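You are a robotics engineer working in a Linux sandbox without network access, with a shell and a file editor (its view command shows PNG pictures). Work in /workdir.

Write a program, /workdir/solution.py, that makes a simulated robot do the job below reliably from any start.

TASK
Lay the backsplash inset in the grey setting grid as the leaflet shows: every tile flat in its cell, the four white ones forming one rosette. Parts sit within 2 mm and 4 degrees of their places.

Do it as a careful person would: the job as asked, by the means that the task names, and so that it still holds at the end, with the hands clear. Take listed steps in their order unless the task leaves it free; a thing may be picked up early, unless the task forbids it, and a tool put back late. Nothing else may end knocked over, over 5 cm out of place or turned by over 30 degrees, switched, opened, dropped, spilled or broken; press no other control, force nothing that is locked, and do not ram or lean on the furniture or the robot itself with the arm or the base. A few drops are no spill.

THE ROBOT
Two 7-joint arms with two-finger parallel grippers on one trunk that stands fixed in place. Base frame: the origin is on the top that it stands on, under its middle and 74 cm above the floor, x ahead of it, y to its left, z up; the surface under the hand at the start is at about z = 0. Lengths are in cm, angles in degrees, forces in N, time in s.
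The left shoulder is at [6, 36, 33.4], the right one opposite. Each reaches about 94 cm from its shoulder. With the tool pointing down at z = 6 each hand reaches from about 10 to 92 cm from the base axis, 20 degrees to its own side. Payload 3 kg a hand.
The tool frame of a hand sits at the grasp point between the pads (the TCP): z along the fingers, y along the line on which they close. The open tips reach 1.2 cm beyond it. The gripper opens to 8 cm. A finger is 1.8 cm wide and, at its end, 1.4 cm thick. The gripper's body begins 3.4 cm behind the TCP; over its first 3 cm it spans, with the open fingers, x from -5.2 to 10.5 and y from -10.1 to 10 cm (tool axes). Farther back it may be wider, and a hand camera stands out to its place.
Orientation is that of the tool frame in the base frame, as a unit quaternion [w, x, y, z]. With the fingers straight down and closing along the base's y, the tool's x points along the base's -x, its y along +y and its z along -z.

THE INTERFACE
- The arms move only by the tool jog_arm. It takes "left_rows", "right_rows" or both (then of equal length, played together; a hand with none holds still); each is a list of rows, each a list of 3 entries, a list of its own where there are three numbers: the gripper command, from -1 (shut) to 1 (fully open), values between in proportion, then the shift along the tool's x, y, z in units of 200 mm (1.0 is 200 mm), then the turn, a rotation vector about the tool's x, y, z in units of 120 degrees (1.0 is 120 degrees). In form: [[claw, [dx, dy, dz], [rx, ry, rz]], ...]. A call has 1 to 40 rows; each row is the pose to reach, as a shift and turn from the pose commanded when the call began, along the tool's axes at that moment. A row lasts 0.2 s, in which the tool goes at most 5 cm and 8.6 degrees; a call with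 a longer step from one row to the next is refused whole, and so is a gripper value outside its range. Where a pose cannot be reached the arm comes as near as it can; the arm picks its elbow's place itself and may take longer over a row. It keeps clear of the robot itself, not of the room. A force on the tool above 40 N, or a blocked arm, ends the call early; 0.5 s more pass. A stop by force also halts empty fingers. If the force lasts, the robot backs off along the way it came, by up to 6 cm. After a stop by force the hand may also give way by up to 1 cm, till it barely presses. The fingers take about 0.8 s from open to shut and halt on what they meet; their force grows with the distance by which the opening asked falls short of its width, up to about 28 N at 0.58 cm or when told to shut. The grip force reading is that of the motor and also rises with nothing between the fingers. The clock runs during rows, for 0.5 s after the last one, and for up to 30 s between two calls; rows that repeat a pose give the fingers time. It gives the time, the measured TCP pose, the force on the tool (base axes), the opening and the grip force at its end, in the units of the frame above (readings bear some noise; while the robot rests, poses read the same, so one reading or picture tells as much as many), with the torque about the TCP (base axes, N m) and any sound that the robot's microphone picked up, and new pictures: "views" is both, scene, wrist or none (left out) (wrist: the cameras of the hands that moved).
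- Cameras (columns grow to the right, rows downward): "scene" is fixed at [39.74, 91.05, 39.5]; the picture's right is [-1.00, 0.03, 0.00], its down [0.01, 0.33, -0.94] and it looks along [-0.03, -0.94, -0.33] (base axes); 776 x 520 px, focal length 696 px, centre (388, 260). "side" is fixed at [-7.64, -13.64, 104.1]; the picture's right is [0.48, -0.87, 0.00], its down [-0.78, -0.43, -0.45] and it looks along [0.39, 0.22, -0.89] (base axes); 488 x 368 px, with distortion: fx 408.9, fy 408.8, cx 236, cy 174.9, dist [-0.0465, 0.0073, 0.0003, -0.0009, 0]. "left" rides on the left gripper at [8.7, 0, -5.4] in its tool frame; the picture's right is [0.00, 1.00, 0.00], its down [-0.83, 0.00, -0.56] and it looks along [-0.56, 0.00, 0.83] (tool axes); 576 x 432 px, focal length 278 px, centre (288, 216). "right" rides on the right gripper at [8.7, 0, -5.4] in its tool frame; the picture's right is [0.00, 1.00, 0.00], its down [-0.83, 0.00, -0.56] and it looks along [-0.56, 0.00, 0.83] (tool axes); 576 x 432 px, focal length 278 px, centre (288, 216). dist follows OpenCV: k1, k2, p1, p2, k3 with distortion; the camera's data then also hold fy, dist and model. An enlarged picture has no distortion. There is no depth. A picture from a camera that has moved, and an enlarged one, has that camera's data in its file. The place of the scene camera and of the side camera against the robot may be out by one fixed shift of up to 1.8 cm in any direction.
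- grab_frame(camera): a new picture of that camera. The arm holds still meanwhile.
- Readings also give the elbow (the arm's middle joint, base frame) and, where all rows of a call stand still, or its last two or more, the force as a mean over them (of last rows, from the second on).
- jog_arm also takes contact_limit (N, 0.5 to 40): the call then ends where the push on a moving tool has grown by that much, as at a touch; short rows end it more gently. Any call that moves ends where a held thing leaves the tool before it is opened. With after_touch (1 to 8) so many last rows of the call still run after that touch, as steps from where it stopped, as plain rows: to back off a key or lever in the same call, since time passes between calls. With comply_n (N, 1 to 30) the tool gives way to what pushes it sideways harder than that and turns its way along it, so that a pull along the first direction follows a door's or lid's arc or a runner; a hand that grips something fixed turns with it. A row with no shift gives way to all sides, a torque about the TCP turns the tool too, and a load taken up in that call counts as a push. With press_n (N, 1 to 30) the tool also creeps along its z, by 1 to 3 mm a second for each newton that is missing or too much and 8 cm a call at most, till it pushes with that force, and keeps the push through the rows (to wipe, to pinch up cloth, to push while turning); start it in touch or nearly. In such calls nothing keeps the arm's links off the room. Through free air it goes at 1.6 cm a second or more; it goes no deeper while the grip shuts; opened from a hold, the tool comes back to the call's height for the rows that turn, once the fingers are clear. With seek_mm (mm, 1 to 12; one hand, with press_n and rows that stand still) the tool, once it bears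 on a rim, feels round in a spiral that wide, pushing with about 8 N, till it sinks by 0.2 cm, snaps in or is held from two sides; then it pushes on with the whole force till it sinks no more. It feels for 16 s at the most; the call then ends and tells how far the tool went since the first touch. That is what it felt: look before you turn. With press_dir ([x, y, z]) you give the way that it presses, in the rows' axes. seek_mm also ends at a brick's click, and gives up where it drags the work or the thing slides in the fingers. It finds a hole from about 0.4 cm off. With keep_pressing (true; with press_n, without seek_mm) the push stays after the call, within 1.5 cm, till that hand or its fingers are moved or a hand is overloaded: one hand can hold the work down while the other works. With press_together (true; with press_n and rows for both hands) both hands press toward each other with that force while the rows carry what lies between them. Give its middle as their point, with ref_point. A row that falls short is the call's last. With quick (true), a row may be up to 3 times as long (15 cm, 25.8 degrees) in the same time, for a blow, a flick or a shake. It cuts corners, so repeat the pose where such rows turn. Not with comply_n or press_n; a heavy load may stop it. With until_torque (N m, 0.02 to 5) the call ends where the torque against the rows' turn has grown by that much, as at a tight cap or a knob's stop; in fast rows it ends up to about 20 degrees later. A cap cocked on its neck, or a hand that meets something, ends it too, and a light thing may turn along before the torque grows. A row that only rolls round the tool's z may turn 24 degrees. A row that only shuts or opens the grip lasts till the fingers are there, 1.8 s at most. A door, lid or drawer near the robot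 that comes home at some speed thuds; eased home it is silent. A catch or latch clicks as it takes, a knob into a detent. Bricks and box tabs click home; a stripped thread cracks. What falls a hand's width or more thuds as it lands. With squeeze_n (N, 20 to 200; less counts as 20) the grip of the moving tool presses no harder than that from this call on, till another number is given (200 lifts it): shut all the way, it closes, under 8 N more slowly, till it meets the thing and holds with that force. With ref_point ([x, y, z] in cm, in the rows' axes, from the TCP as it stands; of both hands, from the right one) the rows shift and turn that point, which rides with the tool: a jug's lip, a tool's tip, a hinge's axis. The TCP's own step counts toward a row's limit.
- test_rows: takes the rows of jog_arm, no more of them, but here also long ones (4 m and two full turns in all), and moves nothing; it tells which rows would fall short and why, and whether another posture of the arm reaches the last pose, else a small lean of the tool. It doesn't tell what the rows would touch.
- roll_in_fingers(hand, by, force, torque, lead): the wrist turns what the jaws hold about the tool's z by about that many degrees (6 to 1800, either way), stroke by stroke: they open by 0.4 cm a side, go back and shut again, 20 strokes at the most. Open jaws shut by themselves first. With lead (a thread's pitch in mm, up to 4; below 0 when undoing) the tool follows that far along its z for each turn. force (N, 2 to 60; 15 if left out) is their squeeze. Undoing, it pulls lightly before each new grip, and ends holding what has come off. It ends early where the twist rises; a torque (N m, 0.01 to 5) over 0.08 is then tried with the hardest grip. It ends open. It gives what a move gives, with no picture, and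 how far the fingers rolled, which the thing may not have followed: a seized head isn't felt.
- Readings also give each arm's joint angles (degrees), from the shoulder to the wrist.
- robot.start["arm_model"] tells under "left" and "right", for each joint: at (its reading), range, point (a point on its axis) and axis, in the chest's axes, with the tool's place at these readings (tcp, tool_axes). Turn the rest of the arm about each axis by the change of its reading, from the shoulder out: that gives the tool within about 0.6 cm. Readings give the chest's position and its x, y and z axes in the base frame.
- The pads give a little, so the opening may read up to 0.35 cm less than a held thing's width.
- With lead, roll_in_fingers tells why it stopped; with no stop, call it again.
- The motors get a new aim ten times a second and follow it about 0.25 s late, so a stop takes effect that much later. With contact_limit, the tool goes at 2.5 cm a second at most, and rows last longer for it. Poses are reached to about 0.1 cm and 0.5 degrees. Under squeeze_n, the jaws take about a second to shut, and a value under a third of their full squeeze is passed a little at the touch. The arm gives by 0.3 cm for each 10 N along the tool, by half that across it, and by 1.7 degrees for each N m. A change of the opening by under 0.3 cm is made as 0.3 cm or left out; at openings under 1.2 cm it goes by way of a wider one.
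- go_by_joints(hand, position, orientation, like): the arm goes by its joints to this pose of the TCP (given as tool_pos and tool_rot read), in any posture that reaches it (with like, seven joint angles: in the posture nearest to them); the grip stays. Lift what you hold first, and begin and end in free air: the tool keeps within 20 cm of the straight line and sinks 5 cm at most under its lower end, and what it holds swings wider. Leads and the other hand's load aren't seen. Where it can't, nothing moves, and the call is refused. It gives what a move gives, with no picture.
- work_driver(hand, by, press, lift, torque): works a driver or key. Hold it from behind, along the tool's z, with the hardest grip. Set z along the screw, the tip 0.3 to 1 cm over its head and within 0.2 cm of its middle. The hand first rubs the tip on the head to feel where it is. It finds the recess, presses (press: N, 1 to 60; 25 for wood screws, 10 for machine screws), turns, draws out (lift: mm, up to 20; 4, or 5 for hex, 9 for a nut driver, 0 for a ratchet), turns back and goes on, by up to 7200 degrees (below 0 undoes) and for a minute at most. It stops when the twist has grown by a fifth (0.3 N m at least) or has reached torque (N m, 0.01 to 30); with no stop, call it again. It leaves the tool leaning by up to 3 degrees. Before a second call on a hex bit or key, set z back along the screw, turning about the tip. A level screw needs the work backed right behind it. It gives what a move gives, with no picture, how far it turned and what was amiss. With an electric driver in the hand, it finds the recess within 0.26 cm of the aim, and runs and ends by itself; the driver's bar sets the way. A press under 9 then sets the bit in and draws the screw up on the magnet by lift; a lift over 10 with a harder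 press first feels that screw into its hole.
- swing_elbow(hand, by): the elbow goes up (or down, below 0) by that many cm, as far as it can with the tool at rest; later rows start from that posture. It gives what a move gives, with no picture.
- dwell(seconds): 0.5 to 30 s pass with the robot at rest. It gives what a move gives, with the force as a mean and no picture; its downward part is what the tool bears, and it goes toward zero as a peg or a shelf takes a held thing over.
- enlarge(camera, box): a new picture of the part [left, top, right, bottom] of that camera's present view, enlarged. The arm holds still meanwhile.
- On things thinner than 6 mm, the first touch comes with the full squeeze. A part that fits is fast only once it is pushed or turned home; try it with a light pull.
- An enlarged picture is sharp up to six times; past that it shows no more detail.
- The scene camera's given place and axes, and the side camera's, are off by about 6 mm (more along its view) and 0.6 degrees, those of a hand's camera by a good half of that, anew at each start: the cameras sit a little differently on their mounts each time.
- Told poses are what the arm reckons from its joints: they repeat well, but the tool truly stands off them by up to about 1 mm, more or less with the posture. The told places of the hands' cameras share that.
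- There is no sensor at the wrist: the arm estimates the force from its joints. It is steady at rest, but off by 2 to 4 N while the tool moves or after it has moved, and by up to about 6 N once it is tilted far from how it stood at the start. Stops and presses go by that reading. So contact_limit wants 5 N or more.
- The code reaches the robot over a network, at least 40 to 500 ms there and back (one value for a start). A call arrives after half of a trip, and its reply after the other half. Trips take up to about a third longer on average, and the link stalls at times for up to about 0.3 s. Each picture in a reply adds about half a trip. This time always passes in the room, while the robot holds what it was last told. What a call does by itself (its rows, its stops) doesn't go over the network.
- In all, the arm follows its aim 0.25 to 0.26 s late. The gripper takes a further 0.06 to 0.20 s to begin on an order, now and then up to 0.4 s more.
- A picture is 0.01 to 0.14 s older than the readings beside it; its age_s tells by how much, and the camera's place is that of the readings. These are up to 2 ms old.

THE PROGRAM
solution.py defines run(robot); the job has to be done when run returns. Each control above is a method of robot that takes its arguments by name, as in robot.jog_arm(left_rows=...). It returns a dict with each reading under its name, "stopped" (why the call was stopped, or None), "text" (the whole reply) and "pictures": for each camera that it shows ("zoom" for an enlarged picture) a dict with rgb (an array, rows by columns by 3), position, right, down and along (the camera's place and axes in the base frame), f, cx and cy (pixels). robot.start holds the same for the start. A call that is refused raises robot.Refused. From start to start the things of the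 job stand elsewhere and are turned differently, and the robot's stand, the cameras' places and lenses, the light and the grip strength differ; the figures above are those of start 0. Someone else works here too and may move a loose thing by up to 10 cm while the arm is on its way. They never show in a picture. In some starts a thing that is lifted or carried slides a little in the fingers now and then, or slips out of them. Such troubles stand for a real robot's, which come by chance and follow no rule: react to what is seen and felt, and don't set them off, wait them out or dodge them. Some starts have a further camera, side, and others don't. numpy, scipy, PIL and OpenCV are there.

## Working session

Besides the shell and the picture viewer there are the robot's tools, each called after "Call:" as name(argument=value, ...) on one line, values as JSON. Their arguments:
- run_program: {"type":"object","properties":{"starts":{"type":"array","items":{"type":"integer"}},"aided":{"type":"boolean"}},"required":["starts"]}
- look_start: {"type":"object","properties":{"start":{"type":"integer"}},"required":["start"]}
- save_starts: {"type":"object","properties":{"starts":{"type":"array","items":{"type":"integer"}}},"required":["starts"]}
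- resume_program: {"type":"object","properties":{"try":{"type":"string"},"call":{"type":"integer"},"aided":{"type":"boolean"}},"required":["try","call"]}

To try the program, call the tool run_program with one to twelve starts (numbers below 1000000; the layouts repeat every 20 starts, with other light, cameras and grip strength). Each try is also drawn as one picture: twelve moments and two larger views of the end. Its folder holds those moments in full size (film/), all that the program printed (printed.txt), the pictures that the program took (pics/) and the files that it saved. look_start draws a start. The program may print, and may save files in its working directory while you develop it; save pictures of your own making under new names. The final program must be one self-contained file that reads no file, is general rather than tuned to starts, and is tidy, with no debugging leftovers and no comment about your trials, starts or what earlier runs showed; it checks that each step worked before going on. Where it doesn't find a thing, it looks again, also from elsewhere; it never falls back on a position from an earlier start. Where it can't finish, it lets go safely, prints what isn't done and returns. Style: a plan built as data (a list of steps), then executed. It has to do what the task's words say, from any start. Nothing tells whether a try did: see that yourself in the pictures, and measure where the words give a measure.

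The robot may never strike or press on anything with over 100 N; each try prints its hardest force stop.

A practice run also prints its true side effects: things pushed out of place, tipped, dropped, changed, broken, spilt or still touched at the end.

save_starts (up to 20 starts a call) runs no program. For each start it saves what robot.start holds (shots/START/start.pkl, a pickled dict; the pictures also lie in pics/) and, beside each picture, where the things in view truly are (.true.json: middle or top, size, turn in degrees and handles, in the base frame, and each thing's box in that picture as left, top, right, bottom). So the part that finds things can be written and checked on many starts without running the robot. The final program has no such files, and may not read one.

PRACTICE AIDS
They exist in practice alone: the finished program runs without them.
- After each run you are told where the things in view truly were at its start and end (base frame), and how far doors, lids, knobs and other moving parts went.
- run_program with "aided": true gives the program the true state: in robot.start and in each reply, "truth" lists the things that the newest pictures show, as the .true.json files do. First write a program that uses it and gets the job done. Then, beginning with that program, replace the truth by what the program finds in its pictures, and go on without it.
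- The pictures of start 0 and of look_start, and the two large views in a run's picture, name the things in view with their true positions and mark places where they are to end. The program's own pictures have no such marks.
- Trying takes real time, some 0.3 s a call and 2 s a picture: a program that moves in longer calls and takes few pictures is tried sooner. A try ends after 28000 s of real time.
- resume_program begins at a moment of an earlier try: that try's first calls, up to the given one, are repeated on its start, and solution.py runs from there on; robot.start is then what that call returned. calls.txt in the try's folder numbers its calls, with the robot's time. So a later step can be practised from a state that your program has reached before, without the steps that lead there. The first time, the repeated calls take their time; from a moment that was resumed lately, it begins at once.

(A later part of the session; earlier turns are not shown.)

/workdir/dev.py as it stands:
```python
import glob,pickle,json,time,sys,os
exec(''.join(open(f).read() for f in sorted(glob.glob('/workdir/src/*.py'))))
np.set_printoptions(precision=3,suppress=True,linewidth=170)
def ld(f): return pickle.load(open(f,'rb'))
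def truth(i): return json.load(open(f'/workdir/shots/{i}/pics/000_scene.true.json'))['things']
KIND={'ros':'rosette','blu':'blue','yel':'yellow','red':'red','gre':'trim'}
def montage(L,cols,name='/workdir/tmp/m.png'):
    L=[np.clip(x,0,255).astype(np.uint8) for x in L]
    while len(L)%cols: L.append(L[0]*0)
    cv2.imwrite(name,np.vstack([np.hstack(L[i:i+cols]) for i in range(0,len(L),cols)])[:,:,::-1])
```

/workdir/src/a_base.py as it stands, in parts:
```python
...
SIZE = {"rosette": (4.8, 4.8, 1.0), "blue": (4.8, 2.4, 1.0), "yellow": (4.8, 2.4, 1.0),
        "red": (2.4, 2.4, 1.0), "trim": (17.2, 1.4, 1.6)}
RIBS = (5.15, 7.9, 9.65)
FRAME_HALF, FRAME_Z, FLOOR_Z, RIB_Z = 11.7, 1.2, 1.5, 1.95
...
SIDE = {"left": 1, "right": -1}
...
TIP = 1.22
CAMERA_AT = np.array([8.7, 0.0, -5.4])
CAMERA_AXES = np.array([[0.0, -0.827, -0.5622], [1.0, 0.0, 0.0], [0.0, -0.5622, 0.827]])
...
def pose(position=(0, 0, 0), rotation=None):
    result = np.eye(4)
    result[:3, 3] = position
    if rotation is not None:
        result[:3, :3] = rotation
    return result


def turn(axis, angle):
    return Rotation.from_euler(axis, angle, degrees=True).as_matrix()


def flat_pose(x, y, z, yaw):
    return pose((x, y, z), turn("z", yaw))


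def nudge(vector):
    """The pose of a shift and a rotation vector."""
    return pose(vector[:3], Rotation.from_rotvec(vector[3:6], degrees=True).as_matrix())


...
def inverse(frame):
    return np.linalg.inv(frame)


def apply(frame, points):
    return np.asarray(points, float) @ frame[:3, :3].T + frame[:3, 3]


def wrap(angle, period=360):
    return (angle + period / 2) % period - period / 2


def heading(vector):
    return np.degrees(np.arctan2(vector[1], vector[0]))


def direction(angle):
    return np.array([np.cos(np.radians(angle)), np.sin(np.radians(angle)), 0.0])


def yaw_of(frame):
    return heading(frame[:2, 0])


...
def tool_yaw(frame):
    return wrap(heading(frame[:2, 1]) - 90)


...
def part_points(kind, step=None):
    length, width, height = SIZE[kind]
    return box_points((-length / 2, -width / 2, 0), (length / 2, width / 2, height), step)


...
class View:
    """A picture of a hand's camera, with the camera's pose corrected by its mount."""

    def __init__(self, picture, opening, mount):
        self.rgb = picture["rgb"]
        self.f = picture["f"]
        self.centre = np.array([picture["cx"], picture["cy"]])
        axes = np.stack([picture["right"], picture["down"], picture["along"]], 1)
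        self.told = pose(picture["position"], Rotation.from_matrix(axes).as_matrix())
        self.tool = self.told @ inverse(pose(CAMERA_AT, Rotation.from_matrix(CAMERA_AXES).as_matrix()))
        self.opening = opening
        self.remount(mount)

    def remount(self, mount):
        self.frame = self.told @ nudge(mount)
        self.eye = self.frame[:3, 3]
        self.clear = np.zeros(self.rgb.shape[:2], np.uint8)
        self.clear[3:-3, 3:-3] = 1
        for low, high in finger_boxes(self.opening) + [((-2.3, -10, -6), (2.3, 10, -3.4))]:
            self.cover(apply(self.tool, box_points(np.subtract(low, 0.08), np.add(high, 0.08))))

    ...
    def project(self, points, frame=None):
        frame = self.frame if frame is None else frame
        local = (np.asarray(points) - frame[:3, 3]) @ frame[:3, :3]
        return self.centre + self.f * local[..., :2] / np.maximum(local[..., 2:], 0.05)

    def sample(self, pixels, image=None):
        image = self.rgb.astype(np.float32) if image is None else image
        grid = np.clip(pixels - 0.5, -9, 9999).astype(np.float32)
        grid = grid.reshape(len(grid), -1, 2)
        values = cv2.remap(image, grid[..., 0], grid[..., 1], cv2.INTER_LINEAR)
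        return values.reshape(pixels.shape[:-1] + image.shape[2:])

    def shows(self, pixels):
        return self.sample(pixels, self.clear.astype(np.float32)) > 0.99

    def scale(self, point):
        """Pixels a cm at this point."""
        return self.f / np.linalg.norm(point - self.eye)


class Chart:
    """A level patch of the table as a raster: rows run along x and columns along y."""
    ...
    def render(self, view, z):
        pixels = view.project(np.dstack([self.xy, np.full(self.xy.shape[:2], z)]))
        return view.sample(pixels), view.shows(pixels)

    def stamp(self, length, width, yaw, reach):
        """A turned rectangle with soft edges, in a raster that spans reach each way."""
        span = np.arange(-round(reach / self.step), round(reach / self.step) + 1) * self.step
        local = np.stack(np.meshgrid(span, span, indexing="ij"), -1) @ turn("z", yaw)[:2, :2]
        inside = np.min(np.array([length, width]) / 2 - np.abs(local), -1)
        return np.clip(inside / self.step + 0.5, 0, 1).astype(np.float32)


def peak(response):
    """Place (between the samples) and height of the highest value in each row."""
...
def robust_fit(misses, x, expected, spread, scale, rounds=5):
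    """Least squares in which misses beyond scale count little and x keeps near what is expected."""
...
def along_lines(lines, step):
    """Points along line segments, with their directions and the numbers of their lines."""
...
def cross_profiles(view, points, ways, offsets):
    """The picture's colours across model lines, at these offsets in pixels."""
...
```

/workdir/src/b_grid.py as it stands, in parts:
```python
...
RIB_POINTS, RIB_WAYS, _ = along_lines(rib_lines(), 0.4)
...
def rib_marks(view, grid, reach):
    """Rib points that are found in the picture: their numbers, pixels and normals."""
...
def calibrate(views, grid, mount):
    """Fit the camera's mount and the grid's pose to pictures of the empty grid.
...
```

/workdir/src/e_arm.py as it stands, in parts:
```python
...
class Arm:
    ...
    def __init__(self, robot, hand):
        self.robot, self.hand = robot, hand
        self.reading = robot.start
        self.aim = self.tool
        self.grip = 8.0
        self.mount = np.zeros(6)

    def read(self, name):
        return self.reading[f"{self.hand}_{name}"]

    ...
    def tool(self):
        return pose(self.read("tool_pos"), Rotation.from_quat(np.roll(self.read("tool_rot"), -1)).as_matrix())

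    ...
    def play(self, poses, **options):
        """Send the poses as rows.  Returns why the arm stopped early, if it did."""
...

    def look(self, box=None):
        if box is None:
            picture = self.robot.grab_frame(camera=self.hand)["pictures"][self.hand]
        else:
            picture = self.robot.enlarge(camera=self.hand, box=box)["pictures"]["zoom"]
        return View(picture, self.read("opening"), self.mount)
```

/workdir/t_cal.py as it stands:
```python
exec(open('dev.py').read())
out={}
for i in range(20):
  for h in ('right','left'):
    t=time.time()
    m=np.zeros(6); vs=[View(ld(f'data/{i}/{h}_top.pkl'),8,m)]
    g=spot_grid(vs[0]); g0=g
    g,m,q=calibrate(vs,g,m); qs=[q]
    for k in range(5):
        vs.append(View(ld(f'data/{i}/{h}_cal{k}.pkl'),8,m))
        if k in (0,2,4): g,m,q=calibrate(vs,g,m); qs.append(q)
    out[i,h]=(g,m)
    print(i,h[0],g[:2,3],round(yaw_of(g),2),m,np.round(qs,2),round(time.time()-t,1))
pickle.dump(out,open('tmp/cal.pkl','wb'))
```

View /workdir/tmp/m.png

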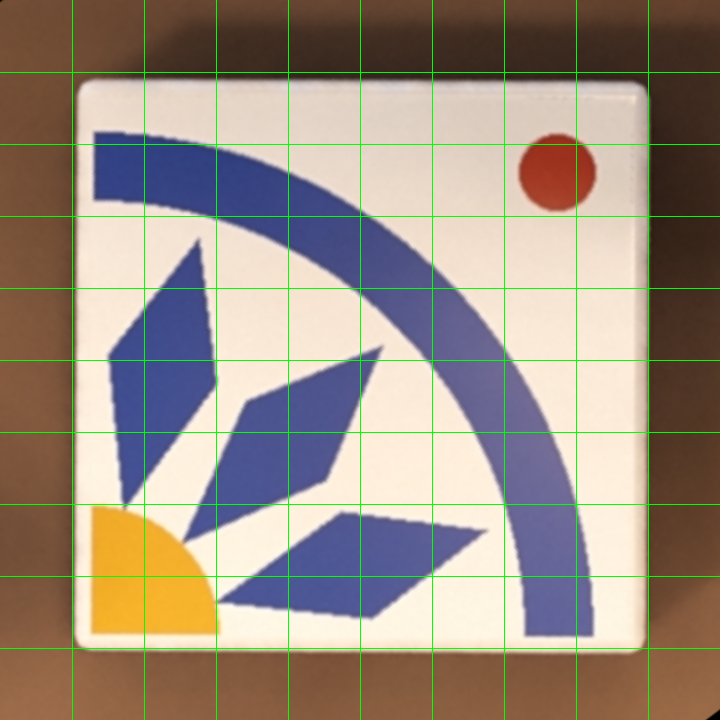

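```bash
cd /workdir && python - <<'EOF'
exec(open('dev.py').read())
for i in (6,9,18):
  for h in ('right','left'):
    print(i,h)
    for n in 'top side base cal0 cal1 cal2 cal3 cal4'.split():
        p=ld(f'data/{i}/{h}_{n}.pkl'); v=View(p,8,np.zeros(6))
        d=np.array(p['position'])-p['tcp']; R=v.tool[:3,:3]
        print('  ',n,R.T@d, 'base-frame miss',d-R@np.array([8.7,0,-5.4]))
EOF
```

```text
6 right
   top [ 8.643 -0.071 -5.296] base-frame miss [ 0.002 -0.071 -0.119]
   side [ 8.628 -0.05  -5.33 ] base-frame miss [ 0.02  -0.05  -0.099]
   base [ 8.615 -0.036 -5.339] base-frame miss [-0.004 -0.051 -0.099]
   cal0 [ 8.679 -0.058 -5.307] base-frame miss [-0.012 -0.058 -0.094]
   cal1 [ 8.649 -0.085 -5.302] base-frame miss [ 0.051 -0.085 -0.098]
   cal2 [ 8.721  0.029 -5.278] base-frame miss [-0.029 -0.021 -0.122]
   cal3 [ 8.714 -0.015 -5.286] base-frame miss [ 0.014 -0.056 -0.101]
   cal4 [ 8.65   0.033 -5.303] base-frame miss [-0.05  -0.032 -0.097]
6 left
   top [ 8.636 -0.101 -5.321] base-frame miss [ 0.02  -0.101 -0.1  ]
   side [ 8.624 -0.087 -5.329] base-frame miss [ 0.023 -0.087 -0.102]
   base [ 8.685 -0.017 -5.256] base-frame miss [-0.031 -0.063 -0.128]
   cal0 [ 8.646 -0.072 -5.301] base-frame miss [ 0.017 -0.072 -0.111]
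   cal1 [ 8.682 -0.111 -5.302] base-frame miss [ 0.018 -0.111 -0.097]
   cal2 [ 8.546  0.011 -5.271] base-frame miss [ 0.011 -0.154 -0.129]
   cal3 [ 8.569 -0.007 -5.318] base-frame miss [-0.006 -0.09  -0.126]
   cal4 [ 8.625  0.076 -5.305] base-frame miss [-0.074 -0.076 -0.095]
9 right
   top [ 8.628 -0.041 -5.323] base-frame miss [ 0.027 -0.04  -0.102]
   side [ 8.678 -0.052 -5.314] base-frame miss [-0.03  -0.052 -0.084]
   base [ 8.581 -0.021 -5.359] base-frame miss [ 0.033 -0.071 -0.1  ]
   cal0 [ 8.637 -0.058 -5.304] base-frame miss [ 0.026 -0.058 -0.112]
   cal1 [ 8.687 -0.034 -5.289] base-frame miss [ 0.013 -0.034 -0.111]
   cal2 [ 8.71   0.014 -5.313] base-frame miss [-0.014 -0.011 -0.087]
   cal3 [ 8.698 -0.003 -5.286] base-frame miss [ 0.003 -0.041 -0.107]
   cal4 [ 8.673  0.074 -5.311] base-frame miss [-0.027 -0.074 -0.089]
9 left
   top [ 8.602 -0.076 -5.304] base-frame miss [ 0.041 -0.076 -0.131]
   side [ 8.631 -0.083 -5.296] base-frame miss [-0.001 -0.083 -0.124]
   base [ 8.676 -0.052 -5.266] base-frame miss [ 0.005 -0.076 -0.124]
   cal0 [ 8.644 -0.085 -5.296] base-frame miss [ 0.017 -0.085 -0.116]
   cal1 [ 8.67  -0.091 -5.277] base-frame miss [ 0.029 -0.091 -0.123]
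   cal2 [ 8.552  0.007 -5.315] base-frame miss [ 0.008 -0.148 -0.086]
   cal3 [ 8.556  0.003 -5.332] base-frame miss [ 0.004 -0.108 -0.117]
   cal4 [ 8.637  0.118 -5.29 ] base-frame miss [-0.062 -0.118 -0.11 ]
18 right
   top [ 8.566  0.063 -5.301] base-frame miss [ 0.072  0.062 -0.151]
   side [ 8.548  0.047 -5.325] base-frame miss [ 0.084  0.046 -0.147]
   base [ 8.632  0.075 -5.299] base-frame miss [ 0.058  0.048 -0.122]
   cal0 [ 8.555  0.066 -5.328] base-frame miss [ 0.112  0.065 -0.117]
   cal1 [ 8.562  0.093 -5.256] base-frame miss [ 0.137  0.093 -0.144]
   cal2 [ 8.564 -0.069 -5.3  ] base-frame miss [ 0.069  0.136 -0.1  ]
   cal3 [ 8.614 -0.07  -5.328] base-frame miss [ 0.069  0.052 -0.099]
   cal4 [ 8.742 -0.046 -5.284] base-frame miss [ 0.043  0.046 -0.116]
18 left
   top [ 8.528  0.067 -5.312] base-frame miss [ 0.111  0.067 -0.158]
   side [ 8.524  0.05  -5.326] base-frame miss [ 0.104  0.049 -0.16 ]
   base [ 8.533 -0.011 -5.339] base-frame miss [ 0.075  0.073 -0.145]
   cal0 [ 8.519  0.051 -5.291] base-frame miss [ 0.132  0.051 -0.165]
   cal1 [ 8.588  0.042 -5.277] base-frame miss [ 0.112  0.042 -0.123]
   cal2 [ 8.74   0.051 -5.297] base-frame miss [ 0.051  0.04  -0.103]
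   cal3 [ 8.712  0.09  -5.235] base-frame miss [ 0.09   0.072 -0.148]
   cal4 [ 8.762 -0.091 -5.273] base-frame miss [ 0.063  0.091 -0.127]
```

```bash
cd /workdir && cat > src/c_parts.py <<'EOF'

# ---------------------------------------------------------------- the parts

@dataclass(eq=False)
class Part:
    kind: str
    frame: np.ndarray
    laid: bool = False
    failures: int = 0


def arc(radius, start=0, end=90, count=13):
    return np.array([radius * direction(angle)[:2] for angle in np.linspace(start, end, count)])


def rosette_print():
    """Outlines of the blue ring and petals, and of the dot; the rosette's heart is at -x, -y."""
    petal = np.array([(1.07, 0), (2.3, 0.48), (3.44, 0), (2.3, -0.48)])
    blue = [np.vstack([arc(4.21), arc(3.64)[::-1]])] + [petal @ turn("z", a)[:2, :2].T for a in (15, 45, 75)]
    return [shape - 2.25 for shape in blue], arc(0.32, 0, 360)[:-1] + 1.64


def sections(kind):
    """The glazed body seen along x and along y: corners (across, z), each with its edge's half length."""
    length, width, height = SIZE[kind]
    if kind == "trim":
        profile = np.vstack([arc(0.7, 0, 180) + (0, 0.9), [(-0.7, 0.05), (0.7, 0.05)]])
        ends = [(side * (length / 2 - inset), z, half) for side in (1, -1)
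                for inset, z, half in ((0, 0.05, 0.5), (0, 0.9, 0.0), (0.0, height, 0.1))]
        return np.c_[profile, np.full(len(profile), length / 2 - 0.3)], np.array(ends)
    corner = arc(EDGE_RADIUS, count=5)
    return [np.array([(side * (across / 2 - EDGE_RADIUS + a), z, along / 2 - 0.25) for side in (1, -1)
                      for a, z in [(a, height - EDGE_RADIUS + b) for a, b in corner] + [(EDGE_RADIUS, FOOT)]])
            for across, along in ((width, length), (length, width))]


def outline(kind, eye):
    """The lines that bound the part's glaze, as seen from this point of its own frame."""
    lines = []
    for along, section in enumerate(sections(kind)):
        rays = section[:, :2] - (eye[1 - along], eye[2])
        angles = wrap(np.degrees(np.arctan2(rays[:, 1], rays[:, 0])) - heading(rays.mean(0)))
        for across, z, half in section[[angles.argmin(), angles.argmax()]]:
            if half > 0 and (kind != "rosette" or z > 0.6):
                lines.append([np.insert([across, z], along, end) for end in (-half, half)])
    if kind == "rosette":
        for shape in rosette_print()[0]:
            corners = np.c_[shape, np.ones(len(shape))]
            lines += [(0.85 * a + 0.15 * b, 0.15 * a + 0.85 * b) for a, b in zip(corners, np.roll(corners, -1, 0))]
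    return lines


def edge_marks(view, kind, frame, reach):
    """Points of the part's outline that are in view, with the nearest clear edge in the picture."""
    points, ways, numbers = along_lines(outline(kind, apply(inverse(frame), view.eye)), 0.2)
    counts = np.bincount(numbers)[numbers]
    if kind == "trim":
        points, ways = (np.repeat(a, np.where(counts < 10, 10 // counts, 1), 0) for a in (points, ways))
    placed = apply(frame, points)
    limit = np.maximum(reach * view.f / np.linalg.norm(placed - view.eye, axis=1), 1.6)[:, None]
    offsets = np.arange(-limit.max() - 3, limit.max() + 3, 0.25)
    pixels, normal, colours = cross_profiles(view, placed, ways @ frame[:3, :3].T, offsets)
    slope = ndimage.gaussian_filter1d(colours, 3, axis=1, order=1) * 7.5 / (colours.mean(1, keepdims=True) + 12)
    edge = np.linalg.norm(slope - 0.7 * slope.mean(2, keepdims=True), axis=2)
    edge *= (edge >= ndimage.maximum_filter1d(edge, 9, axis=1) * 0.5) * np.exp(-(offsets / limit) ** 4)
    at, height = peak(edge)
    shown = np.all([view.shows(pixels + k * normal * np.minimum(limit + 1, 3)) for k in (-1, 0, 1)], 0)
    found = shown & (height > 0.05)
    pixels = pixels + normal * np.interp(at, np.arange(len(offsets)), offsets)[:, None]
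    return points[found], pixels[found], normal[found], shown.sum()


def fit_part(kind, frame, views, spread, reaches=(0.45, 0.25, 0.12)):
    """The part's pose that fits the pictures best, and the share of its outline that they bear out."""
    def misses(x):
        moved = frame @ nudge(x)
        return np.concatenate([((view.project(apply(moved, points)) - pixels) * normal).sum(1) / view.scale(frame[:3, 3])
                               for view, (points, pixels, normal, _) in zip(views, marks)])

    views = [view for view in views if view.shows(view.project(apply(frame, part_points(kind, 1.5)))).any()]
    x = np.zeros(6)
    for reach in reaches if views else ():
        marks = [edge_marks(view, kind, frame @ nudge(x), reach) for view in views]
        x = robust_fit(misses, x, np.zeros(6), spread, reach / 4)
    if not views or sum(mark[3] for mark in marks) < 10:
        return frame, 0.0
    slack = np.concatenate([np.full(len(mark[0]), max(1.0 / view.scale(frame[:3, 3]), 0.05))
                            for view, mark in zip(views, marks)])
    return frame @ nudge(x), np.sum(np.abs(misses(x)) < slack) / sum(mark[3] for mark in marks)


def glaze_likeness(kind, colour):
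    """How much each colour looks like this kind's glaze, from 0 to 1; for a rosette, like its print."""
    def ramp(value, none, full):
        return np.clip((value - none) / (full - none), 0, 1)

    red, green, blue = np.moveaxis(np.log(colour + 8), -1, 0)
    coolness = blue - red
    greenness = green - red - 0.465 * coolness
    if kind == "rosette":
        return ndimage.gaussian_filter(red, 6) - red
    if kind == "blue":
        return ramp(coolness, -0.15, 0.15) * ramp(greenness, 0.03, -0.03)
    if kind == "yellow":
        return ramp(greenness, 0.08, 0.2) * ramp(coolness, -0.3, -0.5) * ramp(green - red, 0.08, 0.02)
    if kind == "red":
        return ramp(greenness, -0.06, -0.16) * ramp(coolness, -0.1, -0.3)
    return ramp(greenness, 0.03, 0.1) * ramp(coolness, -0.5, -0.35) * ramp(green, np.log(170), np.log(120))


def print_stamp(chart, yaw):
    reach = round(3.2 / chart.step)
    fine = np.zeros((8 * (2 * reach + 1),) * 2, np.uint8)
    for shape in rosette_print()[0]:
        corners = (shape @ turn("z", yaw)[:2, :2].T / chart.step + reach + 0.5) * 8 - 0.5
        cv2.fillPoly(fine, [np.round(corners[:, ::-1]).astype(np.int32)], 255)
    return cv2.resize(fine, None, fx=1 / 8, fy=1 / 8, interpolation=cv2.INTER_AREA).astype(np.float32) / 255


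def match(kind, chart, likeness, yaw):
    """How well a part that is turned by yaw would explain the likeness at each place."""
    def total(image, kernel):
        return cv2.filter2D(image, -1, kernel, borderType=cv2.BORDER_CONSTANT)

    length, width, _ = SIZE[kind]
    if kind == "rosette":
        face, ink = chart.stamp(4.5, 4.5, yaw, 3.2), print_stamp(chart, yaw)
        pattern = ink - face * ink.sum() / face.sum()
        spread = total(likeness ** 2, face) - total(likeness, face) ** 2 / face.sum()
        return total(likeness, pattern) / np.sqrt(np.maximum(spread, 0.005 * face.sum()) * (pattern ** 2).sum())
    reach = np.hypot(length, width) / 2 + 0.8
    face = chart.stamp(length, width, yaw, reach)
    rim = chart.stamp(length + 1.2, width + 1.2, yaw, reach) - face
    return total(likeness, face / face.sum() - 0.5 * rim / rim.sum())


def spot_parts(kind, views, centre, half, z=0.0):
    """Rough poses of parts of this kind that lie on the level z, the likeliest first."""
    chart = Chart(centre, half, 0.18)
    likeness, count = 0, 0
    for view in views:
        colour, shown = chart.render(view, z + (1.1 if kind == "trim" else 1.0))
        likeness, count = likeness + glaze_likeness(kind, colour) * shown, count + shown
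    likeness = (likeness / np.maximum(count, 1)).astype(np.float32)
    yaws = np.arange(0, PERIOD[kind], 2.5 if kind == "trim" else 7.5)
    scores = np.stack([match(kind, chart, likeness, yaw) for yaw in yaws])
    best, frames = scores.max(0), []
    while best.max() > (0.45 if kind == "rosette" else 0.3):
        at = np.unravel_index(best.argmax(), best.shape)
        frames.append(flat_pose(*chart.xy[at], z, yaws[scores[:, at[0], at[1]].argmax()]))
        local = np.abs((chart.xy - chart.xy[at]) @ frames[-1][:2, :2])
        best[np.all(local < np.array(SIZE[kind][:2]) * (0.8, 0.75), -1)] = 0
    return frames[:10]
EOF
python - <<'EOF'
s=open('/workdir/src/a_base.py').read()
s=s.replace('RIBS = (','PERIOD = {"rosette": 360, "blue": 180, "yellow": 180, "red": 90, "trim": 180}\nFOOT, EDGE_RADIUS = 0.35, 0.12\nRIBS = (')
s=s.replace("CAMERA_AT = np.array([8.7, 0.0, -5.4])","CAMERA_AT = np.array([8.66, 0.0, -5.31])")
s=s.replace("""        self.rgb = picture["rgb"]""","""        self.rgb = picture["rgb"].astype(np.float32)""").replace("image = self.rgb.astype(np.float32) if image is None else image","image = self.rgb if image is None else image")
open('/workdir/src/a_base.py','w').write(s)
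EOF
cat > t_det.py <<'EOF'
exec(open('dev.py').read())
cal=ld('tmp/cal.pkl')
ids=[int(a) for a in sys.argv[1:]] or range(20)
E={}
for i in ids:
    t0=time.time()
    vs=[View(ld(f'data/{i}/{h}_{n}.pkl'),8,cal[i,h][1]) for h in SIDE for n in ('top','side','base','trim')]
    T=truth(i); line=f'{i}: '; errs=[]
    for k in SIZE:
        fr=spot_parts(k,vs,(31,1),np.array((28,42)))
        res=[fit_part(k,f,vs,(0.5,0.5,0.01,0.01,0.01,8)) for f in fr]
        line+=f'{k[:3]} '+' '.join('%.2f'%q+('' if q>0.55 and n<4 else '(%.0f,%.0f)'%tuple(f[:2,3])) for n,(f,q) in enumerate(res))+' | '
        for t in T:
            if KIND[t['name'][:3]]!=k: continue
            d=[np.linalg.norm(f[:2,3]-t['centre'][:2]) for f,q in res]
            if not d or min(d)>0.4: line+=f"MISS {t['centre']} {min(d+[99]):.2f} "; continue
            f=res[np.argmin(d)][0]; e=np.r_[f[:2,3]-t['centre'][:2],wrap(yaw_of(f)-t['yaw'],PERIOD[k])]
            errs.append(e[:2]); E.setdefault(k,[]).append(e)
    print(line,'bias',np.mean(errs,0),'sd',np.std(errs,0),'%.1fs'%(time.time()-t0))
for k in E: print(k,np.median(E[k],0),np.std(E[k],0))
EOF
python t_det.py 0 1 2 3
```

```text
0: ros 1.00 1.00 1.00 1.00 0.27(28,-9) 0.35(33,-17) 0.23(47,-4) 0.19(39,-9) 0.41(32,-32) 0.20(47,2) | blu 1.00 1.00 1.00 0.93 0.81(23,31) 0.73(13,12) 0.78(30,22) 0.33(9,41) 0.77(11,24) 0.35(12,38) | yel 0.94 1.00 1.00 0.88 | red 1.00 0.93 0.99 1.00 0.86(57,-20) 0.81(58,-26) | tri 0.98 0.94 0.92 1.00 |  bias [-0.058 -0.042] sd [0.076 0.042] 3.8s
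1: ros 1.00 1.00 0.90 0.99 0.41(33,-27) 0.00(11,17) 0.00(10,-15) 0.14(10,28) 0.34(43,4) 0.72(57,1) | blu 1.00 1.00 1.00 1.00 0.80(33,21) 0.70(14,11) 0.68(22,29) 0.64(32,30) | yel 0.96 1.00 1.00 0.93 | red 0.97 0.97 1.00 1.00 | tri 0.94 1.00 0.99 1.00 |  bias [ 0.067 -0.004] sd [0.041 0.052] 4.3s
2: ros 0.98 0.99 1.00 1.00 0.70(55,-11) 0.23(47,14) 0.23(48,7) 0.19(47,2) 0.29(58,-29) 0.16(51,15) | blu 0.98 1.00 0.98 1.00 0.38(11,38) 0.08(7,41) 0.67(15,11) 0.79(32,21) 0.75(36,31) 0.76(23,22) | yel 1.00 1.00 0.96 0.97 | red 1.00 1.00 0.94 1.00 | tri 0.76 0.98 1.00 0.96 0.44(47,-33) | MISS [54.7, 27.4, 0.8] 0.47  bias [-0.099 -0.024] sd [0.082 0.063] 4.9s
3: ros 1.00 1.00 1.00 0.99 0.43(25,-23) 0.66(56,-5) 0.24(31,-10) 0.24(38,17) 0.14(42,-9) 0.30(43,5) | blu 1.00 0.96 0.99 1.00 0.74(16,11) 0.83(32,22) 0.74(36,30) 0.78(24,25) | yel 1.00 1.00 0.99 0.87 | red 0.98 1.00 1.00 0.92 | tri 0.91 1.00 1.00 0.98 |  bias [-0.098 -0.006] sd [0.044 0.041] 4.9s
rosette [ -0.025   0.001 -89.841] [0.099 0.043 0.372]
blue [-0.053 -0.025 -0.042] [0.072 0.059 0.41 ]
yellow [-0.102 -0.012 -0.061] [0.083 0.056 0.323]
red [-0.024 -0.025 -0.295] [0.107 0.039 1.142]
trim [-0.063  0.006 -0.138] [0.093 0.052 0.356]
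```

```bash
cd /workdir && cat > t_cal2.py <<'EOF'
exec(open('dev.py').read())
cal=ld('tmp/cal.pkl')
R={0:[],1:[]}
for i in range(0,20):
  for h in ('right','left'):
    s=f'{i} {h[0]} '
    for mode in (0,1):
        g,m=cal[i,h]; vs=[]
        for n in 'top cal0 cal1 cal2 cal3 cal4'.split():
            p=ld(f'data/{i}/{h}_{n}.pkl')
            if mode: p['position']=np.array(p['tcp'])+View(p,8,m).tool[:3,:3]@CAMERA_AT
            vs.append(View(p,8,m))
        g,m,q=calibrate(vs,g,m)
        # per-view grid shift
        sh=[]
        for v in vs[1:]:
            found,px,nr,_=rib_marks(v,g,0.12)
            x=robust_fit(lambda x:((v.project(apply(g,RIB_POINTS[found])+np.r_[x,0])-px)*nr).sum(1),np.zeros(2),np.zeros(2),(1,1),0.4); sh.append(x)
        R[mode].append(np.r_[g[:2,3],yaw_of(g),q,np.sqrt(np.mean(np.square(sh)))])
        s+=str(R[mode][-1])
    if i<6: print(s)
for k in R: print(k,np.mean(R[k],0),np.std(R[k],0))
EOF
python t_cal2.py
```

```text
0 r [34.162  3.757 -0.108  0.949  0.007][34.224  3.763 -0.137  0.945  0.007]
0 l [34.114  3.764 -0.286  0.916  0.009][34.184  3.786 -0.3    0.921  0.006]
1 r [34.255  3.819 -0.133  0.945  0.004][34.193  3.871 -0.125  0.946  0.005]
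1 l [34.314  3.74  -0.134  0.849  0.011][34.218  3.826 -0.033  0.864  0.008]
2 r [34.073  3.776  0.324  0.854  0.018][34.173  3.765  0.199  0.842  0.022]
2 l [34.101  3.841  0.083  0.788  0.023][34.189  3.85   0.013  0.838  0.019]
3 r [34.097  3.784 -0.11   0.911  0.011][34.186  3.797  0.261  0.92   0.01 ]
3 l [34.115  3.83   0.132  0.911  0.006][34.223  3.82  -0.162  0.916  0.012]
4 r [34.251  3.84  -0.249  0.945  0.006][34.18   3.82  -0.215  0.94   0.013]
4 l [34.305  3.866  0.044  0.863  0.011][34.227  3.83  -0.253  0.864  0.013]
5 r [34.14   3.8   -0.16   0.925  0.004][34.187  3.773  0.09   0.935  0.003]
5 l [34.13   3.841  0.029  0.884  0.008][34.192  3.779 -0.253  0.886  0.007]
0 [34.187  3.796  0.03   0.908  0.01 ] [0.079 0.066 0.238 0.033 0.004]
1 [34.204  3.805  0.011  0.909  0.01 ] [0.032 0.038 0.241 0.031 0.005]
```

```bash
cd /workdir && python - <<'EOF'
s=open('src/a_base.py').read()
a=s.index("    def __init__(self, picture, opening, mount):"); b=s.index("    def remount(")
s=s[:a]+'''    def __init__(self, picture, tcp, opening, mount):
        self.rgb = picture["rgb"].astype(np.float32)
        self.f = picture["f"]
        self.centre = np.array([picture["cx"], picture["cy"]])
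        axes = Rotation.from_matrix(np.stack([picture["right"], picture["down"], picture["along"]], 1))
        self.tool = pose(tcp, (axes * Rotation.from_matrix(CAMERA_AXES).inv()).as_matrix())
        self.told = pose(apply(self.tool, CAMERA_AT), axes.as_matrix())
        self.opening = opening
        self.remount(mount)

'''+s[b:]
s=s.replace("[8.66, 0.0, -5.31]","[8.7, 0.0, -5.35]")
open('src/a_base.py','w').write(s)
s=open('src/e_arm.py').read()
a=s.index("    def look(")
s=s[:a]+'''    def look(self):
        self.play([self.aim], views="wrist")
        return View(self.reading["pictures"][self.hand], self.tool[:3, 3], self.read("opening"), self.mount)

    def zoom(self, view, point, times):
        """A closer look at a point of the view that was just taken."""
        half = view.centre / times
        middle = np.clip(view.project(point), half, 2 * view.centre - half)
        box = np.round(np.r_[middle - half, middle + half]).astype(int).tolist()
        picture = self.robot.enlarge(camera=self.hand, box=box)["pictures"]["zoom"]
        return View(picture, self.tool[:3, 3], self.read("opening"), self.mount)
'''
open('src/e_arm.py','w').write(s)
EOF
cat >> dev.py <<'EOF'
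def V(f,m=None,op=None):
    p=ld(f)
    if 'tcp' not in p:
        R=np.stack([p['right'],p['down'],p['along']],1)@CAMERA_AXES.T; p['tcp']=np.array(p['position'])-R@CAMERA_AT
    return View(p,p['tcp'],p.get('opening',8) if op is None else op,p['mount'] if m is None else m)
def draw(v,kind,frame,k=2,marks=True,crop=None):
    img=cv2.resize(v.rgb,None,fx=k,fy=k,interpolation=cv2.INTER_CUBIC).clip(0,255).astype(np.uint8)
    for a,b in outline(kind,apply(inverse(frame),v.eye)):
        p=(v.project(apply(frame,[a,b]))*k-0.5)*16
        cv2.line(img,tuple(p[0].astype(int)),tuple(p[1].astype(int)),(0,255,0),1,cv2.LINE_AA,4)
    if marks:
        for p in edge_marks(v,kind,frame,0.12)[1]: cv2.circle(img,tuple(((p*k-0.5)*16).astype(int)),20,(255,0,255),-1,cv2.LINE_AA,4)
    if crop:
        c=(v.project(apply(frame,(0,0,0.7)))*k).astype(int); img=cv2.copyMakeBorder(img,*[crop]*4,cv2.BORDER_CONSTANT)
        c=np.clip(c,0,np.array(v.rgb.shape[1::-1])*k); img=img[c[1]:c[1]+2*crop,c[0]:c[0]+2*crop]
    return img
EOF
sed -i "s/View(ld(f'data\/{i}\/{h}_top.pkl'),8,m)/V(f'data\/{i}\/{h}_top.pkl',m)/; s/View(ld(f'data\/{i}\/{h}_cal{k}.pkl'),8,m)/V(f'data\/{i}\/{h}_cal{k}.pkl',m)/" t_cal.py
sed -i "s/View(ld(f'data\/{i}\/{h}_{n}.pkl'),8,cal\[i,h\]\[1\])/V(f'data\/{i}\/{h}_{n}.pkl',cal[i,h][1])/" t_det.py
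python t_cal.py > tmp/cal.txt &
cat > t_hold.py <<'EOF'
exec(open('dev.py').read())
R='runs/016_start0/'; L=[]
for k in ('ros','red','blu','yel'):
    kind=KIND[k]; t=ld(R+k+'_pre.pkl')['t']; F=flat_pose(*t['centre'][:2],0,t['yaw']-90*(k=='ros'))
    vs={n:V(R+f'{k}_{n}.pkl') for n in 'nadir nadirz pre open shut shutz lift over'.split()}
    T=vs['shut'].tool
    for names in (['nadir'],['nadirz'],['pre'],['open'],['shut'],['shutz'],['pre','open']):
        o=''
        for sz in (0.001,0.3):
            f,q=fit_part(kind,F,[vs[n] for n in names],(0.5,0.5,sz,0.01,0.01,8))
            r=inverse(T)@f; o+=f'{r[:3,3]} {wrap(yaw_of(f)-tool_yaw(T),90):6.2f} {q:.2f} | '
        print(k,str(names).ljust(18),o)
        if names[0] in('nadirz','pre','shutz') and len(names)==1: L.append(draw(vs[names[0]],kind,f,4 if names[0]=='pre' else 1 if k=='ros' else 1,crop=200))
    f,q=fit_part(kind,F,[vs['shut']],(0.5,0.5,0.001,0.01,0.01,8)); H=inverse(T)@f
    for n in ('lift','over'):
        f,q=fit_part(kind,vs[n].tool@H,[vs[n]],(0.3,0.3,0.3,4,4,4)); d=inverse(H)@inverse(vs[n].tool)@f
        print('   ',n,d[:3,3],Rotation.from_matrix(d[:3,:3]).as_rotvec(degrees=True),round(q,2))
    L.append(draw(vs['over'],kind,f,2,crop=200))
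montage(L,4)
EOF
python t_hold.py; wait
```

```text
ros ['nadir']          [ 0.013 -0.044  1.665]   0.45 1.00 | [ 0.012 -0.042  1.608]   0.44 1.00 | 
ros ['nadirz']         [ 0.015 -0.05   1.665]   0.50 1.00 | [ 0.015 -0.051  1.717]   0.49 1.00 | 
ros ['pre']            [-0.014 -0.076  1.664]   0.44 0.97 | [-0.024 -0.077  1.678]   0.44 0.96 | 
ros ['open']           [ 0.012 -0.073  1.665]   0.55 0.99 | [-0.068 -0.07   1.722]   0.41 1.00 | 
ros ['shut']           [ 0.003 -0.003  1.665]   0.18 0.98 | [-0.066 -0.005  1.716]   0.22 1.00 | 
ros ['shutz']          [ 0.003 -0.001  1.665]   0.29 0.98 | [-0.058 -0.002  1.709]   0.20 1.00 | 
ros ['pre', 'open']    [-0.003 -0.075  1.665]   0.47 0.98 | [-0.052 -0.074  1.711]   0.41 0.98 | 
    lift [ 0.007 -0.033 -0.025] [ 0.527 -0.205 -0.065] 1.0
    over [ 0.006 -0.034 -0.027] [ 0.553 -0.198 -0.049] 0.99
red ['nadir']          [0.045 0.039 1.669]   0.35 0.56 | [0.039 0.03  1.786]   0.22 0.53 | 
red ['nadirz']         [0.077 0.005 1.669]   0.38 0.50 | [ 0.071 -0.003  1.763]   0.35 0.47 | 
red ['pre']            [ 0.007 -0.005  1.669]   0.85 0.67 | [-0.132  0.009  1.896]   0.70 1.00 | 
red ['open']           [-0.028  0.014  1.669]   0.38 1.00 | [-0.127  0.016  1.758]   0.28 0.97 | 
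red ['shut']           [-0.01   0.046  1.669]  -0.62 0.94 | [-0.071  0.045  1.725]  -0.78 1.00 | 
red ['shutz']          [-0.002  0.046  1.669]  -0.31 1.00 | [-0.064  0.045  1.723]  -0.45 1.00 | 
red ['pre', 'open']    [-0.01   0.013  1.669]   0.25 0.82 | [-0.05   0.016  1.722]   0.40 0.85 | 
    lift [ 0.     0.016 -0.035] [-0.917 -0.383  0.242] 0.94
    over [ 0.     0.016 -0.035] [-0.922 -0.238  0.179] 1.0
blu ['nadir']          [ 0.106 -0.004  1.71 ]  -0.39 1.00 | [ 0.108 -0.004  1.78 ]  -0.38 1.00 | 
blu ['nadirz']         [ 0.112 -0.004  1.71 ]  -0.37 1.00 | [ 0.115 -0.003  1.849]  -0.38 1.00 | 
blu ['pre']            [0.153 0.011 1.71 ]  -0.50 1.00 | [0.077 0.012 1.836]  -0.52 1.00 | 
blu ['open']           [0.116 0.009 1.71 ]  -0.34 1.00 | [0.101 0.01  1.725]  -0.40 1.00 | 
blu ['shut']           [0.112 0.    1.71 ]   0.00 1.00 | [0.105 0.001 1.718]   0.00 1.00 | 
blu ['shutz']          [ 0.122 -0.017  1.71 ]  -0.13 1.00 | [ 0.105 -0.018  1.727]  -0.13 1.00 | 
blu ['pre', 'open']    [0.136 0.01  1.71 ]  -0.39 1.00 | [0.125 0.01  1.724]  -0.44 1.00 | 
    lift [ 0.051 -0.013 -0.021] [ 0.053 -0.66  -0.019] 1.0
    over [ 0.065 -0.02  -0.038] [ 0.029 -0.66   0.046] 0.96
yel ['nadir']          [ 0.089 -0.016  1.674]   0.04 1.00 | [ 0.093 -0.016  1.778]   0.03 1.00 | 
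yel ['nadirz']         [ 0.096 -0.031  1.674]  -0.05 0.68 | [ 0.099 -0.037  1.807]   0.10 0.75 | 
yel ['pre']            [-0.221  0.033  1.674]   1.25 0.50 | [-0.431  0.029  2.119]  -0.14 1.00 | 
yel ['open']           [ 0.119 -0.004  1.674]   0.77 0.88 | [0.035 0.003 1.764]   0.58 0.88 | 
yel ['shut']           [ 0.119 -0.005  1.674]   0.09 1.00 | [0.038 0.012 1.763]  -0.02 0.88 | 
yel ['shutz']          [ 0.123 -0.003  1.674]   0.12 1.00 | [ 0.058 -0.001  1.742]   0.03 1.00 | 
yel ['pre', 'open']    [ 0.117 -0.015  1.674]   0.26 0.85 | [0.045 0.004 1.778]   0.37 0.78 | 
    lift [ 0.069 -0.018 -0.086] [-0.052  0.297  0.12 ] 1.0
    over [ 0.063 -0.007 -0.052] [-0.168 -0.226  0.111] 1.0
```

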